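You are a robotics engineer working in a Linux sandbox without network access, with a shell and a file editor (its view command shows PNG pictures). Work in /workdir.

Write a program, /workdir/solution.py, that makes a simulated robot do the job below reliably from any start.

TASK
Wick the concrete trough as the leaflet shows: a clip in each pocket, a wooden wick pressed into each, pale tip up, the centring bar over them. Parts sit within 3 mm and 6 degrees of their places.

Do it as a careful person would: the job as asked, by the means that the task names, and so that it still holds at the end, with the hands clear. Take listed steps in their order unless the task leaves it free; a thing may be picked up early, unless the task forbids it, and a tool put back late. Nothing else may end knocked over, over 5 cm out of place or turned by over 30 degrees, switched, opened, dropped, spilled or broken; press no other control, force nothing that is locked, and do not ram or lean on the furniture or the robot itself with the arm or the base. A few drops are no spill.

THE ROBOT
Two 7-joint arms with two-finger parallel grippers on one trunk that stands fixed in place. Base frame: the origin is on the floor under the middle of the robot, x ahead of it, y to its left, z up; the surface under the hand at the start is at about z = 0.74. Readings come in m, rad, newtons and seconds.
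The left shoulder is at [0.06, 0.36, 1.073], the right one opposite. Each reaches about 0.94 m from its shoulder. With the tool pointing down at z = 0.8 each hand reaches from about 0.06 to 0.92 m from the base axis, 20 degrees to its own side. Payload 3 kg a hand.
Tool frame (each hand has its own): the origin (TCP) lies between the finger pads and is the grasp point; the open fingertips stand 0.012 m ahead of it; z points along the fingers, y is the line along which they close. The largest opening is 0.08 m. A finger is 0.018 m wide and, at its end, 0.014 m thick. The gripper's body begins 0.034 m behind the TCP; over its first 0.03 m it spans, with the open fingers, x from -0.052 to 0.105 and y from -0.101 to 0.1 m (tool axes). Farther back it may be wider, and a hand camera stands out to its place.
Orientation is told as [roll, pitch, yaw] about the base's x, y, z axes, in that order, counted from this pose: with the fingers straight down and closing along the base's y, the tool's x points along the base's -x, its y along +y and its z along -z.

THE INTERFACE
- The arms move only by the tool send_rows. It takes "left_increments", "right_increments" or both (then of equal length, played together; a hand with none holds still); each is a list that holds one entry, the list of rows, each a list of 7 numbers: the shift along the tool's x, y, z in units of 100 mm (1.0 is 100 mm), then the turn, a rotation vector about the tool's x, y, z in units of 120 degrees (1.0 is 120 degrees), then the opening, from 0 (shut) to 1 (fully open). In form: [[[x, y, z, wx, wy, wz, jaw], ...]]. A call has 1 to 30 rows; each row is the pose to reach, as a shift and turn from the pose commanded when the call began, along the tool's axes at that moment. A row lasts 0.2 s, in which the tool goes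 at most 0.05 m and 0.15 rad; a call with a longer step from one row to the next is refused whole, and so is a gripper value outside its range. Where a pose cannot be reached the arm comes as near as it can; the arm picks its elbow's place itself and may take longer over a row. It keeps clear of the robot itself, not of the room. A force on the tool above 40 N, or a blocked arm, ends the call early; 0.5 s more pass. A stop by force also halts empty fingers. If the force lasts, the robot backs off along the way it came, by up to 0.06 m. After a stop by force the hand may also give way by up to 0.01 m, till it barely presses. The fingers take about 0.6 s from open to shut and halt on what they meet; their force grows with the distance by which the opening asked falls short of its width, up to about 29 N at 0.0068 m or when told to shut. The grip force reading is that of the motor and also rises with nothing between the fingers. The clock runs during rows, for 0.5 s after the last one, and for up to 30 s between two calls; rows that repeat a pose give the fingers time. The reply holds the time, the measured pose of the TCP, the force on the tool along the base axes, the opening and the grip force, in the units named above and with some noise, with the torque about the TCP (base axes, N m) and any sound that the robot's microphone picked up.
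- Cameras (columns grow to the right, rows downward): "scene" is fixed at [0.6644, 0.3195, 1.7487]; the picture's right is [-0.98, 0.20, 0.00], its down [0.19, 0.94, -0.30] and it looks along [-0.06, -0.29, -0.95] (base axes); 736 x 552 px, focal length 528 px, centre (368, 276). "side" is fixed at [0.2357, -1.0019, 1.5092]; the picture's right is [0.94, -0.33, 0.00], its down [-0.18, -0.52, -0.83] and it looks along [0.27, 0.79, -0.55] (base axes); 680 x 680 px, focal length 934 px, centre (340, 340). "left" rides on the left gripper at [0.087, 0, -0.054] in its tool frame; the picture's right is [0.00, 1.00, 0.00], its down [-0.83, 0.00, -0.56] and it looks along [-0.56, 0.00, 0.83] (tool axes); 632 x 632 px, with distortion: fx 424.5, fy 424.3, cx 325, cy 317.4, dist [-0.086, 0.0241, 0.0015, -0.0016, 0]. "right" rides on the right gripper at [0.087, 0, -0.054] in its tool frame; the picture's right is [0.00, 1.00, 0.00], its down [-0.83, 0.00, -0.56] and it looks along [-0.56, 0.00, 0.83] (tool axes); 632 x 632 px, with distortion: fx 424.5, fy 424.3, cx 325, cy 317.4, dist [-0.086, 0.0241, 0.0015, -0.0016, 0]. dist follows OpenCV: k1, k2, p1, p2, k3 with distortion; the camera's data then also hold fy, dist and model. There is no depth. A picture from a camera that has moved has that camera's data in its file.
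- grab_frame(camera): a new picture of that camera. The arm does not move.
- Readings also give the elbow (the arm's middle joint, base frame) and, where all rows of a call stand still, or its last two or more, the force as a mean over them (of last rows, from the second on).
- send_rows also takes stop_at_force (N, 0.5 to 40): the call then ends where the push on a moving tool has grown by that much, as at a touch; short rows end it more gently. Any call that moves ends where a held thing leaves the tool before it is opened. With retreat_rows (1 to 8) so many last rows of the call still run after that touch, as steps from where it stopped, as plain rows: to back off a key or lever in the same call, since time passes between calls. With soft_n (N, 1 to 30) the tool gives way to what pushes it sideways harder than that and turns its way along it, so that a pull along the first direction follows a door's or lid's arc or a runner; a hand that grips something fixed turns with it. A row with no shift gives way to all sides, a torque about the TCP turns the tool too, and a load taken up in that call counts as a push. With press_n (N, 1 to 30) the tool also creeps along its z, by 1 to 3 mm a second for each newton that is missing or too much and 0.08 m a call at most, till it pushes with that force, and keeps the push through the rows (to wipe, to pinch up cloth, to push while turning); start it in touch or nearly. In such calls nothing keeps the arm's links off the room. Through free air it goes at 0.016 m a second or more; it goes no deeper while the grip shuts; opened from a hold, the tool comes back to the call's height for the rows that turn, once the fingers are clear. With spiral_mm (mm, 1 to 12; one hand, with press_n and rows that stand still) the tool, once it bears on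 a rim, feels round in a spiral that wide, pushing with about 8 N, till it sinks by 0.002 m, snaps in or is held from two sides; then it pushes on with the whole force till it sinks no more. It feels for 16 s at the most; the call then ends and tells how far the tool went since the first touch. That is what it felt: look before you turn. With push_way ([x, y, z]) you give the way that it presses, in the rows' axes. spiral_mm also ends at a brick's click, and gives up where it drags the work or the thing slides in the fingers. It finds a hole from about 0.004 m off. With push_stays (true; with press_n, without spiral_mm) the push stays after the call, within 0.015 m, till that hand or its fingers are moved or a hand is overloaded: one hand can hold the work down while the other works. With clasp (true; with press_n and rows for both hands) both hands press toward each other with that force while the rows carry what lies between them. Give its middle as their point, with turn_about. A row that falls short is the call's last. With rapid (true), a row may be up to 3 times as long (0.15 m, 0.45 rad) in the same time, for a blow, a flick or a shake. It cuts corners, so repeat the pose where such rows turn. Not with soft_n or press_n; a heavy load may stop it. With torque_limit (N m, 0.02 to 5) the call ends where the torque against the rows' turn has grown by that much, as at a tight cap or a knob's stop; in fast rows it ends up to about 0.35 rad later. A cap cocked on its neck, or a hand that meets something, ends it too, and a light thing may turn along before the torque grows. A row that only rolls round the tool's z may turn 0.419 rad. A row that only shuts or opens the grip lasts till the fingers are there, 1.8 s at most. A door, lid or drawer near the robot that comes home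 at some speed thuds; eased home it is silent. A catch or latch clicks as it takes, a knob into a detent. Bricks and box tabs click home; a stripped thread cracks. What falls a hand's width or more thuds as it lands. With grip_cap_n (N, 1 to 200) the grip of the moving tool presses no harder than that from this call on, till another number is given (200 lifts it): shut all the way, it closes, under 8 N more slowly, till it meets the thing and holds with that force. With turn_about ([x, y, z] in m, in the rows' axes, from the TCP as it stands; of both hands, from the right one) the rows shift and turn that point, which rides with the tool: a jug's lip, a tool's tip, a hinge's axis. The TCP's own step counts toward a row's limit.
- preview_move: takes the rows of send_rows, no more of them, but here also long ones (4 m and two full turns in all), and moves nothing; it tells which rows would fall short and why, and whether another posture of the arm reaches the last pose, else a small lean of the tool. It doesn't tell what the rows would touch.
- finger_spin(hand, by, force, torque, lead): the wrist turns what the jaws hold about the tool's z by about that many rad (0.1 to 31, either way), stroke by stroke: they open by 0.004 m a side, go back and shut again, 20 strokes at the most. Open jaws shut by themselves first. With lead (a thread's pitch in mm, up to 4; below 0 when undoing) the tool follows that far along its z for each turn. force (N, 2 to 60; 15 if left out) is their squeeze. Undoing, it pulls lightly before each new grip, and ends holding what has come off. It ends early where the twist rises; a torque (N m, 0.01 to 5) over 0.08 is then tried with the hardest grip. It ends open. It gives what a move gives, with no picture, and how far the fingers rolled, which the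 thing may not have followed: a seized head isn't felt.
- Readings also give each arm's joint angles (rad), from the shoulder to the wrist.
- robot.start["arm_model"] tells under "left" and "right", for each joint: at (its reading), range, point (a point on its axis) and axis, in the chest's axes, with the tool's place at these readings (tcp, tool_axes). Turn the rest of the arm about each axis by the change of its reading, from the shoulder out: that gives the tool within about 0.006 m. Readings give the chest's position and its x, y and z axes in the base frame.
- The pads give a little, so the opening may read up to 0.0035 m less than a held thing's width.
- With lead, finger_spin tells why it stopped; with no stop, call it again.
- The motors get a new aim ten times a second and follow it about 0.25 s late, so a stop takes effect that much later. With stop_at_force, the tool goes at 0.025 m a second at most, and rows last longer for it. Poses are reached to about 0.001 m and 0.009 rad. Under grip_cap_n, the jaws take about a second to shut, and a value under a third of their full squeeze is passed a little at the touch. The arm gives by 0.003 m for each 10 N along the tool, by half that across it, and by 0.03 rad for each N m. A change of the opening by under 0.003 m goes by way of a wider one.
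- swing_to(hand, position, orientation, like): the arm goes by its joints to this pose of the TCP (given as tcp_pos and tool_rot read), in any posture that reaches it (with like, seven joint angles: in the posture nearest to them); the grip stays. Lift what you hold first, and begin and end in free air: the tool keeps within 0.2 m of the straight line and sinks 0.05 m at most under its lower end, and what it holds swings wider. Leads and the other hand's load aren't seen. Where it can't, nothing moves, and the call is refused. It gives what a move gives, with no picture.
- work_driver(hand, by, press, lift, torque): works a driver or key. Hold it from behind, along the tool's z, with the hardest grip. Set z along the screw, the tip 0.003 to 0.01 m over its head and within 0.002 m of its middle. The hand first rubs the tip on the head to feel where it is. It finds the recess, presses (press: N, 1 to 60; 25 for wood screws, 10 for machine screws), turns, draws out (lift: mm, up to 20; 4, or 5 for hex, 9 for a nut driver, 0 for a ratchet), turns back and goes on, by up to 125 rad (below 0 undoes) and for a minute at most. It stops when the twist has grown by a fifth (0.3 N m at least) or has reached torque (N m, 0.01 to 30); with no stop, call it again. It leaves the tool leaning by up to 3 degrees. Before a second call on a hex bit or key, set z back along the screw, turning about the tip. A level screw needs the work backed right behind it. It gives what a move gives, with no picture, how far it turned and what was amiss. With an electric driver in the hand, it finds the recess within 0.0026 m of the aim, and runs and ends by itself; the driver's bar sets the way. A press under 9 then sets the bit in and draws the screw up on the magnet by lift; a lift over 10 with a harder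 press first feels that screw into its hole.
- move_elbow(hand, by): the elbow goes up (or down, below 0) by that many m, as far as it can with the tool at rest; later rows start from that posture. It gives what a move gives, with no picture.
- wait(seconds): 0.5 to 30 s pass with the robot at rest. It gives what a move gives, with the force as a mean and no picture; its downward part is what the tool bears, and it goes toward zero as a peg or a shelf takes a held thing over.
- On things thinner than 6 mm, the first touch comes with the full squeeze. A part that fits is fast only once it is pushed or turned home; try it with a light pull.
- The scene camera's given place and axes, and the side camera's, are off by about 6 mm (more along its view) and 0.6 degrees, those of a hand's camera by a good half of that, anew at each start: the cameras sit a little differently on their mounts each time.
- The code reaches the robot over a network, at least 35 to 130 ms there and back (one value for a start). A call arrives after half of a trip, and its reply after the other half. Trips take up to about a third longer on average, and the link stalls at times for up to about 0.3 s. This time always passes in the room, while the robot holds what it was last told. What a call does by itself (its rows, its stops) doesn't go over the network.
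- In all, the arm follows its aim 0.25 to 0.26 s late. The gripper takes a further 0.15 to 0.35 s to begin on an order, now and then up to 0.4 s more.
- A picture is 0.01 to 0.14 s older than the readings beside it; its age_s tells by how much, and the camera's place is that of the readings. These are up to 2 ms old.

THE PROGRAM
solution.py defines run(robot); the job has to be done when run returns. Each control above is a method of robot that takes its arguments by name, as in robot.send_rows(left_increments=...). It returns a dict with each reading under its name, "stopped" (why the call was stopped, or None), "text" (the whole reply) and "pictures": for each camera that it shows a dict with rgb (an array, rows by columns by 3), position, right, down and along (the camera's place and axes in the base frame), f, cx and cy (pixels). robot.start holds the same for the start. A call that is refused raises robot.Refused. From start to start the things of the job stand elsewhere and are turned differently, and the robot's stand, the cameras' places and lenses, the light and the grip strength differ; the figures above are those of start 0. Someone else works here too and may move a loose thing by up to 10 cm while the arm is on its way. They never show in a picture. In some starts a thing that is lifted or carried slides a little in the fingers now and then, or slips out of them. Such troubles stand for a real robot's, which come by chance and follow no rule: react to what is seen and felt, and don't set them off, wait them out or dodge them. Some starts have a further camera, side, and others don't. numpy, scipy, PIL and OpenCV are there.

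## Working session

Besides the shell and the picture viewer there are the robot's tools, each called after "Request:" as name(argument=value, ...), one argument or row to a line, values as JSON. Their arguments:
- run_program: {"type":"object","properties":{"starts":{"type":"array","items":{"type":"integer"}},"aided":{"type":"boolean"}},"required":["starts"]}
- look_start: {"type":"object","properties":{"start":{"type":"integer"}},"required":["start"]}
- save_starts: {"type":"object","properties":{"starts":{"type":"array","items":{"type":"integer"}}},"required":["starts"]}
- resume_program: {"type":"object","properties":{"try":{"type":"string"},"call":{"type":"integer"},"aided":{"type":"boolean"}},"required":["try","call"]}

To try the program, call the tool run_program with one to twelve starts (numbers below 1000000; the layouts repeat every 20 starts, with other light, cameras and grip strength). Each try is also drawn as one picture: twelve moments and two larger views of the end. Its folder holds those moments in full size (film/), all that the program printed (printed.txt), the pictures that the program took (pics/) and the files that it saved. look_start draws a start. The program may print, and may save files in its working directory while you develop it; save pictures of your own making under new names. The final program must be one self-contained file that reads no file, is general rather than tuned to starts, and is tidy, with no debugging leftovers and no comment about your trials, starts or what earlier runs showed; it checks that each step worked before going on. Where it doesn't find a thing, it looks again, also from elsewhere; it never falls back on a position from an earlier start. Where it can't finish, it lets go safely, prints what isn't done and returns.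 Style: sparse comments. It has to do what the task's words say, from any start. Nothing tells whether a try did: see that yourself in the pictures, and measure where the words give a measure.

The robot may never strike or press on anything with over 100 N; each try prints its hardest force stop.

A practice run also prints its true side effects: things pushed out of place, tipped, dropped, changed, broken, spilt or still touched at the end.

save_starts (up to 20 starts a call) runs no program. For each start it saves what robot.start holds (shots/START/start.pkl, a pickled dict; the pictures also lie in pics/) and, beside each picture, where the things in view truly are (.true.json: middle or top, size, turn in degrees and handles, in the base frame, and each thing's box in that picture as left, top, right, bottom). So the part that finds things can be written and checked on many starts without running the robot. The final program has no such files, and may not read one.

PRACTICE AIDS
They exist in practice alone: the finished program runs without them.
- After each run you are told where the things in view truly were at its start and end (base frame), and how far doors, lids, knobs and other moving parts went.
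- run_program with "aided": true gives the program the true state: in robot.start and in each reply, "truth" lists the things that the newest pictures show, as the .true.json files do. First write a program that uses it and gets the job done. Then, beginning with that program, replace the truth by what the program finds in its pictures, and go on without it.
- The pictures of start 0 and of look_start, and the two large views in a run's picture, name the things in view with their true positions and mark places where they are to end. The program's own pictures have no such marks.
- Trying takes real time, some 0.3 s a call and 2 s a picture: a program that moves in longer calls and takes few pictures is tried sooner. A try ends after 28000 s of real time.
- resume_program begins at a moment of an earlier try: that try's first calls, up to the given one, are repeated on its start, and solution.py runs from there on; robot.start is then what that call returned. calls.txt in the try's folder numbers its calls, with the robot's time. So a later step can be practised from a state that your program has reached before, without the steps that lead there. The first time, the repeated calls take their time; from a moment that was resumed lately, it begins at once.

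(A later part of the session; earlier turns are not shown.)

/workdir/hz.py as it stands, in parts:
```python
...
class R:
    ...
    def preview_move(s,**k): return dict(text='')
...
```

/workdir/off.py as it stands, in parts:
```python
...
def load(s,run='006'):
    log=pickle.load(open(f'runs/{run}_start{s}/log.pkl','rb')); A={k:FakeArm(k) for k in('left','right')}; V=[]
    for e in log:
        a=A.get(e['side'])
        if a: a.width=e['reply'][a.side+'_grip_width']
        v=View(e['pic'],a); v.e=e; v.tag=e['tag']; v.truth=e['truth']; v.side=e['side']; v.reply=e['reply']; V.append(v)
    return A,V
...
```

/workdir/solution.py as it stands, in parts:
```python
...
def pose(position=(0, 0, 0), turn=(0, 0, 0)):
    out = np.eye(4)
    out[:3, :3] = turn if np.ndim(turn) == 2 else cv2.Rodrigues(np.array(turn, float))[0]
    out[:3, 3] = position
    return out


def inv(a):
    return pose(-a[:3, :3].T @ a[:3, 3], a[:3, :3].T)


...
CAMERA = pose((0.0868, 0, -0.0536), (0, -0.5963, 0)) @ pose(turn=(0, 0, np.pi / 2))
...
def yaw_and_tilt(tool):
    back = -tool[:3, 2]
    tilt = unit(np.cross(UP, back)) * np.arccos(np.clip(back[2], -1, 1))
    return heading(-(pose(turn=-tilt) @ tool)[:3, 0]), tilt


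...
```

Request:
run_program(
  starts=[200,201,202,203,204,205,206,207,208,209],
)

```text
start 200: the program ran to its end; ended at 551 s after 391 calls; force stops 0; side effects: none; picture: runs/030_start200/film.png
truly, at the start (base frame, m): concrete trough middle [0.652, 0.044, 0.763], turned 83.0 degrees; wick clip middle [0.687, 0.4, 0.751], turned 28.0 degrees; wick clip middle [0.67, 0.263, 0.751], turned 58.0 degrees; wick clip middle [0.755, 0.143, 0.751], turned 106.0 degrees; centring bar middle [0.487, -0.25, 0.748], turned -131.0 degrees; wooden wick middle [0.698, -0.217, 0.781], turned -87.0 degrees; wooden wick middle [0.7, -0.267, 0.781], turned -87.0 degrees; wooden wick middle [0.703, -0.317, 0.781], turned -87.0 degrees; wick block middle [0.702, -0.267, 0.753], turned -87.0 degrees
truly, at the end (base frame, m): concrete trough middle [0.615, 0.005, 0.763], turned 85.0 degrees; wick clip middle [0.615, 0.006, 0.758], turned -95.0 degrees; wick clip middle [0.621, 0.067, 0.758], turned 84.0 degrees; wick clip middle [0.609, -0.057, 0.758], turned 85.0 degrees; centring bar middle [0.615, 0.005, 0.785], turned -95.0 degrees; wooden wick middle [0.621, 0.067, 0.786], turned -95.0 degrees; wooden wick middle [0.615, 0.006, 0.786], turned -95.0 degrees; wooden wick middle [0.609, -0.057, 0.786], turned -95.0 degrees
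Setback: the trough is not where it was.
Setback: the clip slipped out of the fingers.
The trough is wicked.

start 201: the program ran to its end; ended at 524 s after 366 calls; force stops 0; side effects: none; picture: runs/030_start201/film.png
truly, at the start (base frame, m): concrete trough middle [0.628, 0.144, 0.763], turned -96.0 degrees; wick clip middle [0.673, 0.331, 0.751], turned 26.0 degrees; wick clip middle [0.641, 0.568, 0.751], turned 124.0 degrees; wick clip middle [0.565, 0.532, 0.751], turned 111.0 degrees; centring bar middle [0.466, -0.121, 0.748], turned 19.0 degrees; wooden wick middle [0.789, -0.085, 0.781], turned -127.0 degrees; wooden wick middle [0.759, -0.125, 0.781], turned -127.0 degrees; wooden wick middle [0.729, -0.165, 0.781], turned -127.0 degrees; wick block middle [0.76, -0.126, 0.753], turned -127.0 degrees; leaflet middle [0.852, 0.223, 0.873], turned -105.0 degrees
truly, at the end (base frame, m): concrete trough middle [0.628, 0.144, 0.763], turned -96.0 degrees; wick clip middle [0.621, 0.082, 0.758], turned -96.0 degrees; wick clip middle [0.628, 0.144, 0.758], turned 84.0 degrees; wick clip middle [0.634, 0.205, 0.758], turned 83.0 degrees; centring bar middle [0.627, 0.144, 0.785], turned 84.0 degrees; wooden wick middle [0.621, 0.082, 0.786], turned -97.0 degrees; wooden wick middle [0.628, 0.144, 0.786], turned -97.0 degrees; wooden wick middle [0.634, 0.205, 0.786], turned -97.0 degrees
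The trough is wicked.

start 202: the program ran to its end; ended at 539 s after 361 calls; force stops 0; side effects: none; picture: runs/030_start202/film.png
truly, at the start (base frame, m): concrete trough middle [0.59, -0.001, 0.763], turned -3.0 degrees; wick clip middle [0.763, -0.005, 0.751], turned -141.0 degrees; wick clip middle [0.495, 0.274, 0.751], turned 52.0 degrees; wick clip middle [0.683, 0.216, 0.751], turned -138.0 degrees; centring bar middle [0.586, -0.2, 0.748], turned 124.0 degrees; wooden wick middle [0.785, -0.163, 0.781], turned -108.0 degrees; wooden wick middle [0.77, -0.21, 0.781], turned -108.0 degrees; wooden wick middle [0.754, -0.258, 0.781], turned -108.0 degrees; wick block middle [0.771, -0.211, 0.753], turned -108.0 degrees
truly, at the end (base frame, m): concrete trough middle [0.59, -0.001, 0.763], turned -3.0 degrees; wick clip middle [0.652, -0.004, 0.758], turned 177.0 degrees; wick clip middle [0.528, 0.002, 0.758], turned 177.0 degrees; wick clip middle [0.59, -0.001, 0.758], turned -4.0 degrees; centring bar middle [0.589, -0.001, 0.785], turned -3.0 degrees; wooden wick middle [0.528, 0.002, 0.786], turned 177.0 degrees; wooden wick middle [0.652, -0.004, 0.786], turned 177.0 degrees; wooden wick middle [0.59, -0.001, 0.786], turned 177.0 degrees
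The trough is wicked.

start 203: the program ran to its end; ended at 586 s after 384 calls; force stops 0; side effects: none; picture: runs/030_start203/film.png
truly, at the start (base frame, m): concrete trough middle [0.525, 0.029, 0.763], turned -173.0 degrees; wick clip middle [0.692, 0.199, 0.751], turned -60.0 degrees; wick clip middle [0.572, 0.13, 0.751], turned -30.0 degrees; wick clip middle [0.687, 0.09, 0.751], turned 93.0 degrees; centring bar middle [0.49, -0.219, 0.748], turned 105.0 degrees; wooden wick middle [0.677, -0.193, 0.781], turned -92.0 degrees; wooden wick middle [0.676, -0.243, 0.781], turned -92.0 degrees; wooden wick middle [0.674, -0.293, 0.781], turned -92.0 degrees; wick block middle [0.677, -0.243, 0.753], turned -92.0 degrees; leaflet middle [0.859, -0.057, 0.873], turned -89.0 degrees; sealed wax carton middle [0.888, -0.5, 0.81], turned -96.0 degrees
truly, at the end (base frame, m): concrete trough middle [0.522, 0.026, 0.763], turned -172.0 degrees; wick clip middle [0.583, 0.035, 0.758], turned 8.0 degrees; wick clip middle [0.461, 0.018, 0.758], turned -172.0 degrees; wick clip middle [0.522, 0.027, 0.758], turned 8.0 degrees; centring bar middle [0.522, 0.026, 0.785], turned 8.0 degrees; wooden wick middle [0.583, 0.035, 0.786], turned -172.0 degrees; wooden wick middle [0.522, 0.027, 0.786], turned -172.0 degrees; wooden wick middle [0.461, 0.018, 0.786], turned -172.0 degrees
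The trough is wicked.

start 204: the program ran to its end; ended at 518 s after 358 calls; force stops 0; side effects: none; picture: runs/030_start204/film.png
truly, at the start (base frame, m): concrete trough middle [0.516, 0.078, 0.763], turned 172.0 degrees; wick clip middle [0.691, 0.189, 0.751], turned 177.0 degrees; wick clip middle [0.535, 0.367, 0.751], turned -110.0 degrees; wick clip middle [0.625, 0.286, 0.751], turned 116.0 degrees; centring bar middle [0.549, -0.175, 0.748], turned -103.0 degrees; wooden wick middle [0.65, -0.093, 0.781], turned -94.0 degrees; wooden wick middle [0.647, -0.143, 0.781], turned -94.0 degrees; wooden wick middle [0.644, -0.193, 0.781], turned -94.0 degrees; wick block middle [0.648, -0.143, 0.753], turned -94.0 degrees; leaflet middle [0.841, 0.003, 0.873], turned -94.0 degrees; sealed wax carton middle [0.888, -0.4, 0.81], turned -96.0 degrees
truly, at the end (base frame, m): concrete trough middle [0.513, 0.079, 0.763], turned 172.0 degrees; wick clip middle [0.574, 0.07, 0.758], turned 172.0 degrees; wick clip middle [0.451, 0.088, 0.758], turned -8.0 degrees; wick clip middle [0.512, 0.079, 0.758], turned 172.0 degrees; centring bar middle [0.512, 0.079, 0.785], turned -8.0 degrees; wooden wick middle [0.574, 0.07, 0.786], turned -8.0 degrees; wooden wick middle [0.451, 0.088, 0.786], turned -8.0 degrees; wooden wick middle [0.512, 0.079, 0.786], turned -8.0 degrees
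The trough is wicked.

start 205: the program ran to its end; ended at 580 s after 384 calls; force stops 0; side effects: none; picture: runs/030_start205/film.png
truly, at the start (base frame, m): concrete trough middle [0.662, 0.182, 0.763], turned -107.0 degrees; wick clip middle [0.505, -0.028, 0.751], turned 92.0 degrees; wick clip middle [0.456, 0.124, 0.751], turned -36.0 degrees; wick clip middle [0.549, 0.046, 0.751], turned -123.0 degrees; centring bar middle [0.347, -0.073, 0.748], turned 149.0 degrees; wooden wick middle [0.668, -0.076, 0.781], turned -102.0 degrees; wooden wick middle [0.658, -0.125, 0.781], turned -102.0 degrees; wooden wick middle [0.647, -0.174, 0.781], turned -102.0 degrees; wick block middle [0.659, -0.125, 0.753], turned -102.0 degrees; leaflet middle [0.869, 0.097, 0.873], turned -94.0 degrees; wooden lid middle [0.888, 0.52, 0.819], turned -96.0 degrees
truly, at the end (base frame, m): concrete trough middle [0.654, 0.182, 0.763], turned -108.0 degrees; wick clip middle [0.673, 0.241, 0.758], turned 72.0 degrees; wick clip middle [0.653, 0.181, 0.758], turned -108.0 degrees; wick clip middle [0.634, 0.122, 0.758], turned -108.0 degrees; centring bar middle [0.653, 0.181, 0.785], turned 72.0 degrees; wooden wick middle [0.673, 0.241, 0.786], turned -107.0 degrees; wooden wick middle [0.653, 0.181, 0.786], turned -108.0 degrees; wooden wick middle [0.634, 0.122, 0.786], turned -108.0 degrees
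Setback: the centring bar is not where it was.
The trough is wicked.

start 206: the program ran to its end; ended at 519 s after 365 calls; force stops 0; side effects: none; picture: runs/030_start206/film.png
truly, at the start (base frame, m): concrete trough middle [0.605, 0.016, 0.763], turned -47.0 degrees; wick clip middle [0.636, 0.222, 0.751], turned 18.0 degrees; wick clip middle [0.594, 0.318, 0.751], turned 108.0 degrees; wick clip middle [0.424, 0.352, 0.751], turned 118.0 degrees; centring bar middle [0.53, -0.223, 0.748], turned 129.0 degrees; wooden wick middle [0.715, -0.155, 0.781], turned -83.0 degrees; wooden wick middle [0.721, -0.205, 0.781], turned -83.0 degrees; wooden wick middle [0.727, -0.255, 0.781], turned -83.0 degrees; wick block middle [0.722, -0.205, 0.753], turned -83.0 degrees; wooden lid middle [0.888, 0.47, 0.819], turned -96.0 degrees; leaflet middle [0.877, 0.015, 0.873], turned -89.0 degrees; candle middle [0.888, 0.47, 0.78], turned -96.0 degrees
truly, at the end (base frame, m): concrete trough middle [0.602, 0.016, 0.763], turned -46.0 degrees; wick clip middle [0.559, 0.06, 0.758], turned -46.0 degrees; wick clip middle [0.601, 0.016, 0.758], turned 134.0 degrees; wick clip middle [0.645, -0.028, 0.758], turned 134.0 degrees; centring bar middle [0.601, 0.016, 0.785], turned 134.0 degrees; wooden wick middle [0.559, 0.06, 0.786], turned -46.0 degrees; wooden wick middle [0.601, 0.016, 0.786], turned -46.0 degrees; wooden wick middle [0.645, -0.028, 0.786], turned -46.0 degrees
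Setback: the centring bar is not where it was.
The trough is wicked.

start 207: the program ran to its end; ended at 515 s after 363 calls; force stops 0; side effects: none; picture: runs/030_start207/film.png
truly, at the start (base frame, m): concrete trough middle [0.425, 0.017, 0.763], turned -99.0 degrees; wick clip middle [0.657, 0.059, 0.751], turned 135.0 degrees; wick clip middle [0.487, 0.198, 0.751], turned 114.0 degrees; wick clip middle [0.659, 0.13, 0.751], turned -141.0 degrees; centring bar middle [0.525, -0.31, 0.748], turned -64.0 degrees; wooden wick middle [0.652, -0.231, 0.781], turned -97.0 degrees; wooden wick middle [0.646, -0.281, 0.781], turned -97.0 degrees; wooden wick middle [0.64, -0.331, 0.781], turned -97.0 degrees; wick block middle [0.647, -0.281, 0.753], turned -97.0 degrees; leaflet middle [0.831, -0.015, 0.873], turned -84.0 degrees
truly, at the end (base frame, m): concrete trough middle [0.425, 0.017, 0.763], turned -99.0 degrees; wick clip middle [0.425, 0.018, 0.758], turned 81.0 degrees; wick clip middle [0.434, 0.079, 0.758], turned 82.0 degrees; wick clip middle [0.415, -0.044, 0.758], turned -99.0 degrees; centring bar middle [0.425, 0.017, 0.785], turned -99.0 degrees; wooden wick middle [0.415, -0.044, 0.786], turned -99.0 degrees; wooden wick middle [0.425, 0.018, 0.786], turned -99.0 degrees; wooden wick middle [0.434, 0.079, 0.786], turned -98.0 degrees
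The trough is wicked.

start 208: the program ran to its end; ended at 772 s after 498 calls; force stops 0; side effects: none; picture: runs/030_start208/film.png
truly, at the start (base frame, m): concrete trough middle [0.644, 0.091, 0.763], turned 83.0 degrees; wick clip middle [0.66, 0.319, 0.751], turned -153.0 degrees; wick clip middle [0.578, 0.375, 0.751], turned -133.0 degrees; wick clip middle [0.53, -0.042, 0.751], turned -47.0 degrees; centring bar middle [0.508, -0.217, 0.748], turned 60.0 degrees; wooden wick middle [0.709, -0.223, 0.781], turned -97.0 degrees; wooden wick middle [0.703, -0.273, 0.781], turned -97.0 degrees; wooden wick middle [0.698, -0.322, 0.781], turned -97.0 degrees; wick block middle [0.704, -0.273, 0.753], turned -97.0 degrees; leaflet middle [0.873, 0.082, 0.873], turned -85.0 degrees; wooden lid middle [0.938, 0.42, 0.819], turned -96.0 degrees
truly, at the end (base frame, m): concrete trough middle [0.644, 0.091, 0.763], turned 82.0 degrees; wick clip middle [0.644, 0.092, 0.758], turned 82.0 degrees; wick clip middle [0.636, 0.03, 0.758], turned -98.0 degrees; wick clip middle [0.653, 0.153, 0.758], turned -98.0 degrees; centring bar middle [0.645, 0.092, 0.785], turned 82.0 degrees; wooden wick middle [0.653, 0.153, 0.786], turned -98.0 degrees; wooden wick middle [0.644, 0.092, 0.786], turned -98.0 degrees; wooden wick middle [0.636, 0.03, 0.786], turned -98.0 degrees
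Setback: the clip slipped out of the fingers.
The trough is wicked.

start 209: the program ran to its end; ended at 477 s after 426 calls; force stops 0; side effects: none; picture: runs/030_start209/film.png
truly, at the start (base frame, m): concrete trough middle [0.576, 0.112, 0.763], turned -141.0 degrees; wick clip middle [0.608, 0.328, 0.751], turned 35.0 degrees; wick clip middle [0.52, 0.316, 0.751], turned 176.0 degrees; wick clip middle [0.665, 0.26, 0.751], turned 70.0 degrees; centring bar middle [0.392, -0.133, 0.748], turned -103.0 degrees; wooden wick middle [0.578, -0.047, 0.781], turned -82.0 degrees; wooden wick middle [0.585, -0.096, 0.781], turned -82.0 degrees; wooden wick middle [0.592, -0.146, 0.781], turned -82.0 degrees; wick block middle [0.586, -0.096, 0.753], turned -82.0 degrees; leaflet middle [0.861, 0.08, 0.873], turned -96.0 degrees
truly, at the end (base frame, m): concrete trough middle [0.576, 0.112, 0.763], turned -141.0 degrees; wick clip middle [0.576, 0.112, 0.758], turned 38.0 degrees; wick clip middle [0.362, 0.06, 0.747], turned -178.0 degrees; wick clip middle [0.528, 0.074, 0.758], turned 39.0 degrees; centring bar middle [0.392, -0.133, 0.748], turned -103.0 degrees; wooden wick middle [0.578, -0.047, 0.781], turned -82.0 degrees; wooden wick middle [0.585, -0.096, 0.781], turned -82.0 degrees; wooden wick middle [0.592, -0.146, 0.781], turned -82.0 degrees; wick block middle [0.586, -0.096, 0.753], turned -82.0 degrees
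Setback: the clip slipped out of the fingers.
Setback: the left arm was stopped.
Setback: the left arm did not get there.
Setback: the left arm did not get there.
Setback: the left arm did not get there.
Setback: the left arm did not get there.
Setback: the left arm did not get there.
Setback: the left arm did not get there.
Setback: the left arm did not get there.
Setback: the left arm did not get there.
Setback: the left arm did not get there.
Setback: the left arm did not get there.
Setback: the left arm did not get there.
Setback: the left arm did not get there.
Setback: the left arm did not get there.
Setback: the left arm did not get there.
Setback: the left arm did not get there.
Setback: the left arm did not get there.
Setback: the left arm did not get there.
Setback: the left arm did not get there.
Setback: the left arm did not get there.
Setback: the left arm did not get there.
Setback: the left arm did not get there.
Setback: the left arm did not get there.
Setback: the left arm did not get there.
Not done: 1 x clip not in place, 3 x wick not in place, 1 x centring bar not in place.
```

View /workdir/runs/030_start209/film.png

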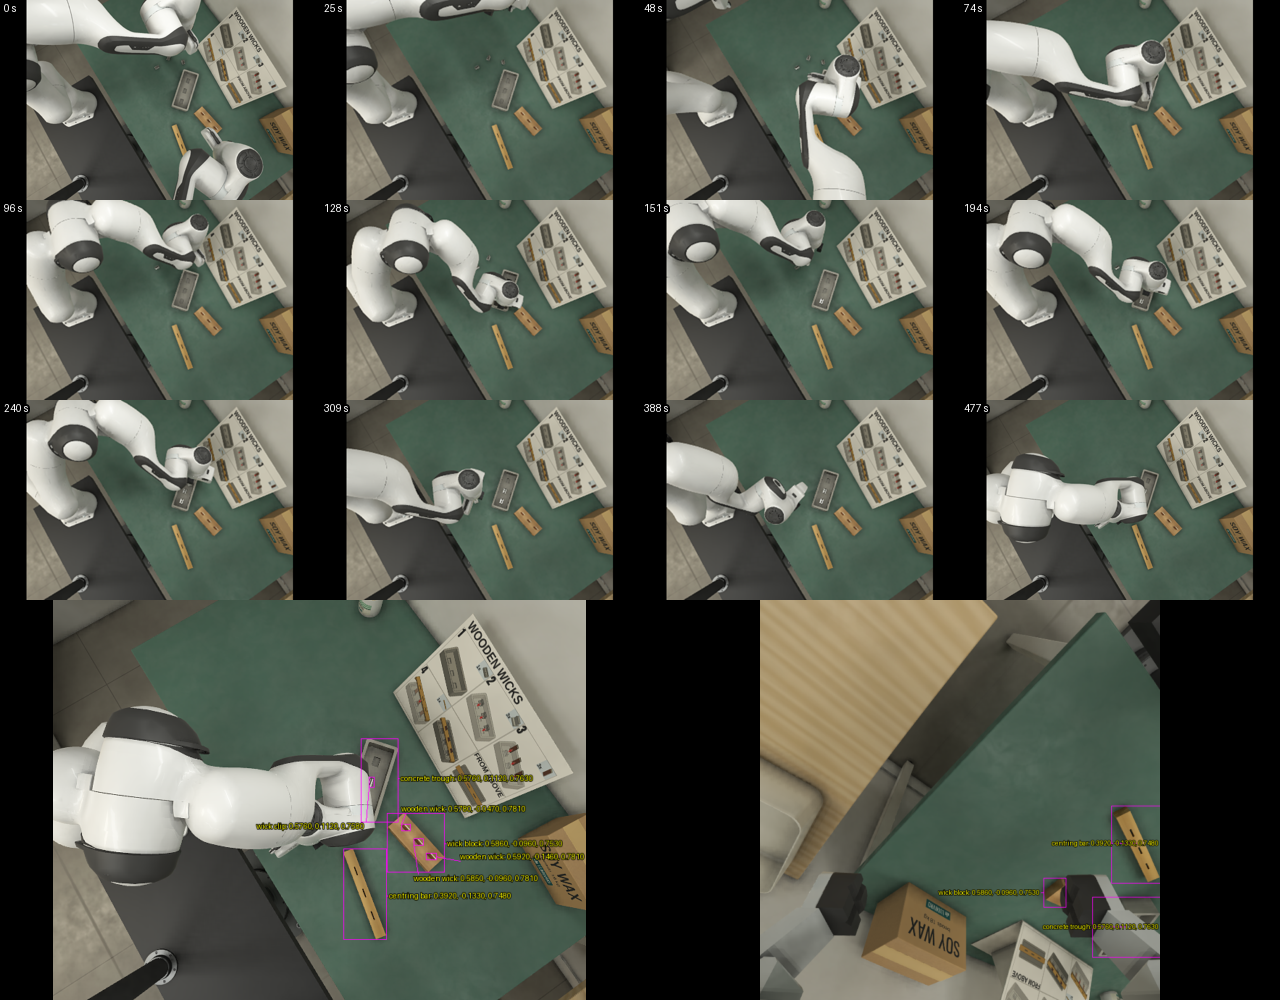

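```bash
cd /workdir; ls runs/030_start209; ls runs/030_start209/pics | tail -5; ls runs/030_start209/film; grep -vn preview runs/030_start209/calls.txt | tail -30 | cut -c1-400; grep -c preview runs/030_start209/calls.txt; tail -3 runs/030_start209/calls.txt | cut -c1-600
```

```text
calls.txt
film
film.png
pics
printed.txt
solution.py
293_left.png
302_left.json
302_left.png
304_left.json
304_left.png
00_0s.png
01_25s.png
02_48s.png
03_74s.png
04_96s.png
05_128s.png
06_151s.png
07_194s.png
08_240s.png
09_309s.png
10_388s.png
11_477s.png
246:246 363.3 s grab_frame
248:248 366.3 s send_rows
249:249 366.4 s grab_frame
251:251 369.1 s send_rows
252:252 371.2 s send_rows
253:253 373.3 s swing_to
254:254 375.3 s send_rows
255:255 375.4 s grab_frame
259:259 384.8 s send_rows
261:261 388.4 s send_rows
262:262 391.8 s send_rows
263:263 391.9 s grab_frame
264:264 395.5 s send_rows
265:265 395.6 s grab_frame
266:266 398.2 s send_rows
267:267 399.2 s send_rows
268:268 401.0 s send_rows
269:269 402.2 s send_rows
270:270 404.2 s send_rows
273:273 409.0 s send_rows
274:274 412.7 s send_rows
393:393 456.0 s send_rows
394:394 458.8 s send_rows
395:395 459.8 s send_rows
396:396 463.6 s send_rows
397:397 465.3 s send_rows
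398:398 467.3 s send_rows
399:399 468.3 s send_rows
400:400 469.1 s send_rows
401:401 470.9 s send_rows
217
424 476.1 s preview_move
425 476.3 s preview_move
426 476.6 s preview_move
```

```bash
cd /workdir && cp solution.py final_v30.py && cat dbg.py && sed -n 195,275p runs/030_start209/calls.txt | awk '{printf "%s:%s:%s ", $1,$2,substr($4,1,4)}'; cat lg.sh ev.sh
```

```text
# ======== development wrapper (not part of the final program)
import pickle, time, traceback
_run = run
DROPS = {}; SEED = 0
def run(robot):
    F = open('log.txt', 'w'); LOG = []; S = dict(t=0, where=[], truth=None)
    np.set_printoptions(precision=2, suppress=True, linewidth=200)
    def say(*a): print('%6.1f' % S['t'], *a, file=F); F.flush()
    def six(p): return np.r_[p[:3, 3] / MM, rotvec(p) / DEG]
    globals()['say'] = say
    class Proxy:
        start = robot.start; Refused = robot.Refused; n = 0; last = robot.start
        def __getattr__(s, name):
            def call(**kw):
                s.n += 1; r = getattr(robot, name)(**kw)
                if name == 'grab_frame':
                    c = kw['camera']; S['truth'] = r.get('truth')
                    a = [a for a in S['job'].arms if a.side == c]
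                    LOG.append(dict(tag='/'.join(S['where']), side=c, pic=r['pictures'][c], truth=r.get('truth'), call=s.n,
                                    reply={k: v for k, v in s.last.items() if k not in ('pictures', 'truth', 'arm_model')},
                                    state=dict(mount=a[0].mount, tint=a[0].mat_tint, load=a[0].load and a[0].load.name, in_hand=a[0].in_hand) if a else {},
                                    places={k.name: v for k, v in S['job'].bench.places.items()}, fitted={(k[0].name, k[1]): v for k, v in S['job'].bench.fitted.items()}, stock=set(S['job'].bench.stock), stores=(S['job'].bench.stores.frames, S['job'].bench.stores.halves), loose=[(k.name, p) for k, p in S['job'].bench.loose]))
                    say('#%d pic %d' % (s.n, len(LOG) - 1), c)
                elif name == 'preview_move':
                    if 'short' in r['text']: say('#%d preview' % s.n, r['text'][:200].replace('\n', ' | '))
                elif 'time_s' in r:
                    s.last = r; S['t'] = r['time_s']; sd = 'left' if 'left_increments' in kw or kw.get('hand') == 'left' else 'right'
                    heard = [l[-110:] for l in r['text'].split('\n') if 'heard' in l or 'out of reach' in l]
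                    say('#%d   .' % s.n, sd[0], len(kw.get(sd + '_increments', [[]])[0]), np.array(r[sd + '_tcp_pos']) * 1e3, 'w%.1f' % (r[sd + '_grip_width'] * 1e3),
                        'e%.1f,%.1f,%.1f' % tuple((r[sd + '_tcp_pos'] + S['goal'][0].offset - S['goal'][1][:3, 3]) / MM), r[sd + '_force'] if norm(np.array(r[sd + '_force'])) > 2 else '', 'q%.1f' % r[sd + '_joint angles'][2], *['%s=%s' % (k[:4], v) for k, v in kw.items() if k in ('stop_at_force', 'hand', 'press_n', 'grip_cap_n')], 'STOP ' + r['stopped'].split(': ', 1)[-1][:24] if r['stopped'] else '', heard or '')
                return r
            return call
    def wrap_method(cls, name, after=None):
        f = getattr(cls, name, None)
        if f is None: return
        def g(self, *a, **k):
            if cls is Job: S['job'] = self
            if after is None: say('>', name, *[getattr(x, 'name', getattr(x, 'side', '')) for x in a])
            S['where'].append(name); before = after and after(self, None, *a)
            try: r = f(self, *a, **k)
            except Exception as e:
                if not hasattr(e, 'said'): e.said = 1; say('! ', repr(e) if isinstance(e, Setback) else traceback.format_exc())
                raise
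            finally: S['where'].pop()
            if after: after(self, before, *a)
            return r
        setattr(cls, name, g)
    def m_load(job, before, arm, view, *a):
        if before is None: return arm.in_hand
        sh = HELD_CLIP if arm.load is CLIP else arm.load; p = view.tool @ arm.in_hand
        t = [np.r_[(np.array(t['centre']) - apply(p, arm.load.middle)) / MM, t['tilt'] - lean(p) / DEG] for t in S['truth'] or [] if arm.load.name in t['name'] and 'block' not in t['name']]
        say('  load', arm.load.name, 'change', six(inv(before) @ arm.in_hand), 'sup %.2f' % support(sh, p, [view]), min(t, key=norm) if t else '')
    def m_meas(job, before, shape, views):
        if before is None: return job.bench.places[shape]
        say('  meas', shape.name, six(inv(before) @ job.bench.places[shape]), 'sup %.2f' % support(shape, job.bench.places[shape], views, job.bench.cover(shape, before)))
    for n in [n for n in vars(Job) if n not in ('__init__', 'go', 'look', 'look_at', 'look_around', 'fetch_from_block', 'collect', 'grip', 'press_home', 'middle_of', 'lift', 'work', 'nearest_arm', 'measure', 'measure_sides', 'measure_load', 'step') and callable(vars(Job)[n])]: wrap_method(Job, n)
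    wrap_method(Job, 'measure_load', m_load); wrap_method(Job, 'measure', m_meas)
    def spy(owner, name, after):
        f = owner[name] if isinstance(owner, dict) else getattr(owner, name)
        def g(*a, **k):
            t = time.process_time(); r = f(*a, **k); after(r, time.process_time() - t, *a); return r
        owner.__setitem__(name, g) if isinstance(owner, dict) else setattr(owner, name, g)
    def vs_truth(shape, p):
        t = [np.r_[(np.array(t['centre']) - apply(p, shape.middle)) / MM, t['tilt']] for t in S['truth'] or [] if t['name'].endswith(shape.name)]
        return min(t, key=lambda x: norm(x[:3])) if t else ''
    def found(tag, shape, r, dt, views, cover):
        if r is None: return say('  ' + tag, shape.name, 'None')
        say('  ' + tag, shape.name, apply(r, shape.middle) / MM, 'tilt %.0f like %.2f sup %.2f %.0fs' % (lean(r) / DEG, likeness(shape, r, views, cover), support(shape, r, views, cover), dt), vs_truth(shape, r))
    G = globals()
    spy(G, 'find_standing', lambda r, dt, sh, p, v, c: say('  seen', sh.name, *(['None'] if r is None else [six(inv(p) @ r), 'sup %.2f like %.2f' % (support(sh, r, v, c), likeness(sh, r, v, c))])))
    spy(G, 'find_clip', lambda r, dt, v, p, c: found('found', CLIP, r, dt, v, c))
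    spy(G, 'find_fallen', lambda r, dt, sh, v, ce, sp, c, kn: found('found', sh, r, dt, v, c))
    spy(Planner, 'transfer', lambda r, dt, *a: say('  plan %.0fs' % dt, *(['None'] if r is None else [r.arm.side, 'w%.0f/%.0f' % (r.grasp.width / MM, r.grasp.opening / MM), r.grasp.hold[:3, 3] / MM, 'lean %.0f>%.0f tilt %.0f' % (tool_lean(r.place @ r.grasp.hold) / DEG, tool_lean(r.goal @ r.grasp.hold) / DEG, lean(r.goal) / DEG), r.goal[:3, 3] / MM, 'works' * r.grasp.works])))
    spy(G, 'match', lambda r, dt, sh, gs, v, *a: S['where'][-1:] == ['hand_over'] and found('offered', sh, r, dt, v, a[3]))
    _play = Arm.play
    def play(self, poses, **k):
        S['goal'] = (self, poses[-1]); return _play(self, poses, **k)
    Arm.play = play
    if DROPS:
        G['MOST_SETBACKS'] = 12; G['MOST_STEPS'] = 55
        rng = np.random.default_rng(int(abs(sum(robot.start['pictures']['left']['position'])) * 1e7) + SEED)
        todo = {n: (int(rng.integers(0, 3)) if n != 'centring bar' else 0) for n in DROPS}
        _insert = Job.insert
        def insert(self, arm, goal):
            n = arm.load.name
            if n in todo and todo[n] <= (1 if arm.load is BAR else 3) - len(self.bench.missing(arm.load)):
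                del todo[n]
                a, b = self.bench.raised(arm, arm.aim), self.bench.raised(arm, goal @ inv(arm.in_hand))
                ps = arm.between(a, b, 0.005, 9); f = min(1, rng.uniform(*DROPS[n]))
                self.go(arm, [ps[int(f * (len(ps) - 1))]]); say('FORCED DROP', n, '%.2f' % f); print('forced', n, '%.2f' % f)
                arm.let_go(); raise Slip('dropped for a test')
            return _insert(self, arm, goal)
        Job.insert = insert
    t0 = time.process_time()
    try: _run(Proxy())
    except Exception: traceback.print_exc(file=F); print(traceback.format_exc()[-150:])
    import resource; print('cpu %.0f s, %d pictures, %d MB' % (time.process_time() - t0, len(LOG), resource.getrusage(0).ru_maxrss / 1024))
    pickle.dump(LOG, open('log.pkl', 'wb')); F.close()
195:268.9:send 196:269.0:grab 197:271.9:send 198:271.9:grab 199:274.5:send 200:276.3:send 201:277.5:send 202:278.7:send 203:280.8:send 204:284.2:prev 205:284.4:prev 206:288.9:send 207:289.0:grab 208:291.8:send 209:295.1:send 210:296.7:send 211:298.7:send 212:300.2:send 213:302.0:send 214:302.2:prev 215:306.0:send 216:306.1:grab 217:306.5:prev 218:309.1:send 219:309.2:grab 220:309.5:prev 221:311.9:send 222:312.0:grab 223:322.5:prev 224:325.1:send 225:325.2:prev 226:329.1:send 227:329.2:grab 228:332.8:send 229:333.0:grab 230:335.6:send 231:337.2:send 232:338.4:send 233:340.4:send 234:343.1:prev 235:343.3:prev 236:346.7:send 237:346.8:grab 238:349.7:send 239:353.5:send 240:355.1:send 241:357.2:send 242:358.6:send 243:360.4:send 244:360.6:prev 245:363.2:send 246:363.3:grab 247:363.7:prev 248:366.3:send 249:366.4:grab 250:366.7:prev 251:369.1:send 252:371.2:send 253:373.3:swin 254:375.3:send 255:375.4:grab 256:382.2:prev 257:382.3:prev 258:382.6:prev 259:384.8:send 260:385.0:prev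 261:388.4:send 262:391.8:send 263:391.9:grab 264:395.5:send 265:395.6:grab 266:398.2:send 267:399.2:send 268:401.0:send 269:402.2:send 270:404.2:send 271:404.4:prev 272:404.6:prev 273:409.0:send 274:412.7:send 275:413.1:prev #!/bin/bash
# lg.sh run_start pattern nlines [all]
if [ -z "$4" ]; then awk "/$2/{f=1} f" runs/$1/log.txt | grep -v '   \. ' | awk '/ pic /{p=$4; next} {print $0, (p!=""?"@"p:""); p=""}' | cut -c1-170 | head -$3
else awk "/$2/{f=1} f" runs/$1/log.txt | awk '/ pic /{p=$4; next} {print $0, (p!=""?"@"p:""); p=""}' | tr -s ' ' | cut -c1-170 | head -$3; fi
#!/bin/bash
./lg.sh $1 "${2:-.}" 3000 | grep -E 'FORCED|found|plan|!|drag|offered|reseat|seek|unwind|survey|None' | grep -v 'plan .s None\|preview' | grep -v ' works' | tr -s ' ' | cut -c1-120 | head -${3:-40}
```

```bash
cd /workdir && cat src/*.py > solution.py && cat >> solution.py <<'EOF'


def run(robot):
    s = robot.start
    print(s.get('stopped'))
    print(s['text'][:1500])
    print(list(s.keys()))
    for rows in ([[0, 0, -0.3, 0, 0, 0, 1]], [[0, 0, -1, 0, 0, 0, 1]], [[0, 0, 0, 0, 0, 0.3, 1]], [[0, 0, 0, 0, 0, -0.3, 1]]):
        print(rows, robot.preview_move(left_increments=[rows])['text'])
EOF
```

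```text
(no output)
```

Request:
resume_program(
  try="030_start209",
  call=401,
)

```text
start 209: the program ran to its end; ended at 471 s after 4 calls; force stops 0; side effects: none; picture: runs/031_start209/film.png
truly, at the start (base frame, m): concrete trough middle [0.576, 0.112, 0.763], turned -141.0 degrees; wick clip middle [0.608, 0.328, 0.751], turned 35.0 degrees; wick clip middle [0.52, 0.316, 0.751], turned 176.0 degrees; wick clip middle [0.665, 0.26, 0.751], turned 70.0 degrees; centring bar middle [0.392, -0.133, 0.748], turned -103.0 degrees; wooden wick middle [0.578, -0.047, 0.781], turned -82.0 degrees; wooden wick middle [0.585, -0.096, 0.781], turned -82.0 degrees; wooden wick middle [0.592, -0.146, 0.781], turned -82.0 degrees; wick block middle [0.586, -0.096, 0.753], turned -82.0 degrees; leaflet middle [0.861, 0.08, 0.873], turned -96.0 degrees
truly, at the end (base frame, m): concrete trough middle [0.576, 0.112, 0.763], turned -141.0 degrees; wick clip middle [0.576, 0.112, 0.758], turned 38.0 degrees; wick clip middle [0.362, 0.06, 0.747], turned -178.0 degrees; wick clip middle [0.528, 0.074, 0.758], turned 39.0 degrees; centring bar middle [0.392, -0.133, 0.748], turned -103.0 degrees; wooden wick middle [0.578, -0.047, 0.781], turned -82.0 degrees; wooden wick middle [0.585, -0.096, 0.781], turned -82.0 degrees; wooden wick middle [0.592, -0.146, 0.781], turned -82.0 degrees; wick block middle [0.586, -0.096, 0.753], turned -82.0 degrees
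None
time_s: 470.9
left_tcp_pos: [0.3581, 0.0829, 0.8321]
left_tool_rot: [0.005, -0.009, -1.536]
left_force: [1.2, 0.1, -0.3]
left_mean force: [0.07, 0.2, 0.09]
left_wrist_torque: [0.01, -0.01, 0.03]
left_grip_width: 0.08
left_grasp_force: 0.1
left_joint angles: [1.004, 0.483, -0.333, 2.114, -2.852, -0.576, 2.07]
left_elbow: [0.2022, 0.1916, 1.3142]
right_tcp_pos: [0.4001, -0.6191, 1.0998]
right_tool_rot: [0.002, 0.004, 0.702]
right_force: [-1.0, 0.3, -0.4]
right_mean force: [-0.06, 0.1, -0.08]
right_wrist_torque: [0.01, -0.04, 0.03]
right_grip_width: 0.0802
right_grasp_force: 0.0
right_joint angles: [-0.611, -0.386, -0.035, 2.4, -0.019, 1.131, -1.339]
right_elbow: [0.0232, -0.3406, 1.398]
left joints allow a turn about the tool's z of: [5.585, 0.0]
chest position: [0.0, 0.0, 1.0729]
chest axes: [[1.0, 0.0, 0.0], [0.0, 1.0, 0.0], [0.0, 0.0, 1.0]]
['stopped', 'text', 'time_s', 'left_tcp_pos', 'left_tool_rot', 'left_force', 'left_mean force', 'left_wrist_torque', 'left_grip_width', 'left_grasp_force', 'left_joint angles', 'left_elbow', 'right_tcp_pos', 'right_tool_rot', 'right_force', 'right_mean force', 'right_wrist_torque', 'right_grip_width', 'right_grasp_force', 'right_joint angles', 'right_elbow', "left joints allow a turn about the tool's z of", 'chest position', 'chest axes', 'pictures', 'arm_model']
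[[0, 0, -0.3, 0, 0, 0, 1]] left hand would fall short: row 1 (row 1: joint 5, 6, 7 at its end (1 is at the shoulder); short by 0.022 m and 0.017 rad; another posture of the arm reaches the last pose)
[[0, 0, -1, 0, 0, 0, 1]] left hand would fall short: row 1 (row 1: joint 5, 6, 7 at its end (1 is at the shoulder); short by 0.093 m and 0.017 rad; another posture of the arm reaches the last pose)
[[0, 0, 0, 0, 0, 0.3, 1]] every row is in reach
[[0, 0, 0, 0, 0, -0.3, 1]] left hand would fall short: row 1 (row 1: joint 6, 7 at its end (1 is at the shoulder); short by 0.002 m and 0.506 rad; another posture of the arm reaches the last pose)
```

```bash
cd /workdir && cp final_v30.py solution.py && python - <<'EOF'
import pickle, numpy as np
np.set_printoptions(precision=3, suppress=True)
s=pickle.load(open('shots/0/start.pkl','rb'))
for side in ('left','right'):
    m=s['arm_model'][side]
    for k,v in m.items(): print(side,k,np.array(v).tolist())
EOF
ls runs | sed 's/_start.*//' | uniq -c | awk '{printf "%s:%s ", $2,$1}'; ls runs/*/log.pkl | wc -l; du -sh runs; cat g25.py | head -80
```

```text
left at [0.22689, 0.00122, 0.0932, 2.26456, -0.00017, 0.87581, 0.32009]
left range [[-2.86234, 2.86234], [-1.72788, 1.72788], [-2.86234, 2.86234], [0.10472, 3.03687], [-2.86234, 2.86234], [-0.57596, 3.12414], [-3.64774, 2.07694]]
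left point [[0.06, 0.36, 0.0], [0.06, 0.36, 0.0], [0.0604, 0.3599, 0.316], [0.1387, 0.3339, 0.3159], [0.4688, 0.2245, 0.1334], [0.4688, 0.2245, 0.1334], [0.5523, 0.1968, 0.0264]]
left axis [[0.0, 0.0, -1.0], [0.225, 0.9744, 0.0], [-0.0012, 0.0003, -1.0], [0.3147, 0.9492, -0.0001], [-0.729, 0.2418, 0.6403], [0.3148, 0.9491, 0.0], [0.0, -0.0001, 1.0]]
left slides [False, False, False, False, False, False, False]
left tcp [0.5523, 0.1968, -0.0736]
left tool_axes [[-1.0, 0.0002, 0.0], [0.0002, 1.0, 0.0001], [0.0, 0.0001, -1.0]]
right at [0.13125, 0.11641, 0.08273, 1.97624, -0.011, 1.04947, 0.21904]
right range [[-2.86234, 2.86234], [-1.72788, 1.72788], [-2.86234, 2.86234], [0.10472, 3.03687], [-2.86234, 2.86234], [-0.57596, 3.12414], [-3.64774, 2.07694]]
right point [[0.06, -0.36, 0.0], [0.06, -0.36, 0.0], [0.0964, -0.3552, 0.3139], [0.1764, -0.3378, 0.3043], [0.5418, -0.2574, 0.1846], [0.5418, -0.2574, 0.1846], [0.6277, -0.2383, 0.0776]]
right axis [[0.0, 0.0, 1.0], [-0.1309, 0.9914, 0.0], [0.1151, 0.0152, 0.9932], [-0.2118, 0.9773, 0.0096], [0.8465, 0.1883, -0.498], [-0.2172, 0.9761, 0.0], [0.0, 0.0, -1.0]]
right slides [False, False, False, False, False, False, False]
right tcp [0.6277, -0.2383, -0.0224]
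right tool_axes [[-1.0, 0.0002, 0.0], [0.0002, 1.0, 0.0], [0.0, 0.0, -1.0]]
002:1 003:1 004:1 005:1 006:10 007:1 008:1 009:2 010:4 011:6 012:1 013:4 014:2 015:4 016:1 017:4 018:2 019:6 020:4 021:2 022:6 023:8 024:3 025:10 026:12 027:10 028:5 029:8 030:10 031:1 85
17G	runs
from hz import *
np.set_printoptions(precision=0, suppress=True, linewidth=200)
START=pickle.load(open('shots/0/start.pkl','rb'))
def layout(seed):
    rng=np.random.default_rng(seed); u=rng.uniform
    r=R(); r.start=START; j=Job(r); b=j.bench; j.planner.make_way=lambda a:None
    b.stores=box(90,110,(0,145)).at(on_table(0.9,-0.45))+box(70,110,(0,145)).at(on_table(0.92,0.55))
    def put(sh,x,y,yaw,gap,extra=Boxes()):
        while 1:
            p=on_table(u(*x),u(*y),u(*yaw)*DEG)
            if sh.solid.at(p).gap(b.cover()+b.stores+extra)>gap: return p
    b.places[LEAFLET]=put(LEAFLET,(0.82,0.96),(-0.1,0.22),(-105,-80),0)
    b.places[TROUGH]=put(TROUGH,(0.42,0.74),(-0.03,0.3),(0,360),0.025)
    b.places[BLOCK]=put(BLOCK,(0.58,0.78),(-0.3,-0.03),(-130,-55),0.02)
    b.places[BAR]=put(BAR,(0.34,0.62),(-0.33,0.04),(0,360),0.03)
    clips=[]
    for _ in range(3): clips.append(put(CLIP,(0.42,0.82),(-0.1,0.5),(0,360),0.02,union(CLIP.solid.at(c) for c in clips)))
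    b.loose=[(CLIP,c[:3,3]) for c in clips]
    for a in j.arms: a.aim=a.rest
    return j,clips
def route(j,plan,shape):
    a,b=plan.arm,j.bench; pick=pick_pose(plan.place,plan.grasp); a.opening=plan.grasp.opening
    ok=next(b.routes(a,b.raised(a,pick)),None) is not None
    a.aim=shifted(pick,0.025*UP); a.load=shape; a.in_hand=inv(plan.grasp.hold)
    ok2=next(b.routes(a,b.raised(a,plan.goal@plan.grasp.hold)),None) is not None
    a.load=None; a.aim=a.rest; a.opening=OPEN
    return '' if ok and ok2 else '!ROUTE%d%d'%(ok,ok2)
def chain(j,shape,places,gone):
    P,b=j.planner,j.bench; out=[]
    for n in range(4):
        plan=P.to_seat(shape,places,WORKING_GRASPS[shape]) or P.aside(shape,*([places] if 'many' in sys.argv else places[:1]))
        if not plan: return out+['drag' if P.drag(shape,places[0]) else '!NONE']
        if n==0: gone(plan.place)
        out.append(plan.arm.side[0]+'%.0f'%(tool_lean(plan.goal@plan.grasp.hold)/DEG)+route(j,plan,shape))
        for m in range(4):
            if plan.goal[2,3]<TRAVEL_HEIGHT: break
            arm=P.other(plan.arm); g=min(takings(shape,plan.grasp),key=lambda g:P.taking(arm,shape,plan.goal,g)); g=g._replace(rights=not g.works)
            arm.load,arm.grasp,arm.in_hand=shape,g,inv(g.hold)
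            plan=P.to_seat(shape,[plan.goal],[g]) or P.aside(shape,plan.goal,g); arm.load=None
            if not plan: return out+['!STUCK']
            out.append('h'+arm.side[0])
        if plan.grasp.works and min(distance(plan.goal,s) for s in P.seats(shape))<0.002:
            k=min(b.missing(shape),key=lambda k:distance(b.target(shape,k),plan.goal)); b.fitted[shape,k]=seat(shape,k); return out
        places=[levelled(plan.goal)] if shape is not WICK else [resting(WICK,pose(turn=(0,0,n+1.))@pose(turn=(np.pi/2,0,0)),np.r_[plan.goal[:2,3],TABLE])]
        out.append('down')
    return out+['!LOOP']
def simulate(seed):
    j,clips=layout(seed); b=j.bench; res=[]; t=time.time()
    for c in sorted(clips,key=lambda c:-c[:3,3]@b.places[LEAFLET][:3,1]): res.append(chain(j,CLIP,[c],lambda p:b.forget_loose(p[:3,3])))
    for k in PLACES: b.fitted[CLIP,k]=seat(CLIP,k)
    b.loose=[]; blk=b.places[BLOCK]
    for n in range(3):
        res.append(chain(j,WICK,[block_seat(blk,k) for k in sorted(b.stock)],lambda p:b.stock.discard(min(b.stock,key=lambda k:distance(block_seat(blk,k),p)))))
        if '!' in res[-1][-1] or res[-1][-1]=='drag': break
    for k in PLACES: b.fitted[WICK,k]=seat(WICK,k)
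    b.stock=set(); res.append(chain(j,BAR,[b.places[BAR]],lambda p:b.places.pop(BAR)))
    text=' | '.join('-'.join(r) for r in res); f=lambda s:np.r_[b.places[s][:2,3]/MM,heading(b.places[s][:3,0])/DEG,s.solid.at(b.places[s]).gap(LEAFLET.solid.at(b.places[LEAFLET]))/MM]
    print(seed,text,'T',f(TROUGH),'K',f(BLOCK),'%.0fs'%(time.time()-t),flush=True)
if __name__=='__main__':
    for seed in eval(sys.argv[1]): simulate(seed)
```

```bash
cd /workdir && python - <<'EOF'
import glob, json, numpy as np
from solution import *
np.set_printoptions(precision=3, suppress=True)
for f in sorted(glob.glob('runs/030_start209/pics/*_left.json'))[-22:]:
    j=json.load(open(f))
    axes=np.column_stack([j['right'],j['down'],j['along']])
    t=pose(j['position'],Rotation.from_matrix(axes).as_matrix())@inv(CAMERA)
    print(f[-14:], t[:3,3], t[:3,2], round(yaw_and_tilt(t)[0],2))
EOF
```

```text
/185_left.json [0.515 0.306 0.859] [ 0.002 -0.005 -1.   ] -1.86
/188_left.json [0.526 0.307 0.86 ] [ 0.     0.002 -1.   ] -0.9
/191_left.json [0.53  0.315 0.861] [-0.  0. -1.] 0.03
/197_left.json [0.521 0.315 0.844] [ 0.02  -0.006 -1.   ] -0.08
/199_left.json [0.52  0.316 0.784] [ 0.02  -0.006 -1.   ] -0.07
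/214_left.json [0.623 0.149 0.908] [ 0.005 -0.002 -1.   ] -1.87
/217_left.json [0.622 0.149 0.908] [ 0.004 -0.002 -1.   ] -0.89
/220_left.json [0.622 0.148 0.908] [ 0.005 -0.004 -1.   ] 0.03
/228_left.json [0.623 0.132 0.845] [ 0.002  0.002 -1.   ] -1.05
/230_left.json [0.623 0.131 0.8  ] [ 0.002  0.002 -1.   ] -1.05
/240_left.json [0.4   0.165 0.828] [ 0.004 -0.005 -1.   ] -0.26
/250_left.json [0.4   0.162 0.907] [ 0.001 -0.002 -1.   ] -1.87
/254_left.json [0.4   0.162 0.908] [ 0.004 -0.    -1.   ] -0.9
/257_left.json [0.398 0.16  0.908] [ 0.002  0.    -1.   ] 0.03
/263_left.json [0.41  0.156 0.844] [-0.006 -0.023 -1.   ] -1.82
/265_left.json [0.41  0.156 0.78 ] [-0.006 -0.023 -1.   ] -1.82
/274_left.json [0.406 0.163 0.822] [-0.018 -0.012 -1.   ] -2.61
/283_left.json [0.4   0.162 0.906] [ 0.001 -0.002 -1.   ] -1.87
/287_left.json [0.399 0.162 0.906] [-0.001 -0.003 -1.   ] -0.9
/293_left.json [0.394 0.16  0.906] [-0.006  0.004 -1.   ] 0.03
/302_left.json [0.399 0.16  0.846] [ 0.647  0.402 -0.648] -2.59
/304_left.json [0.398 0.161 0.782] [ 0.646  0.402 -0.649] -2.59
```

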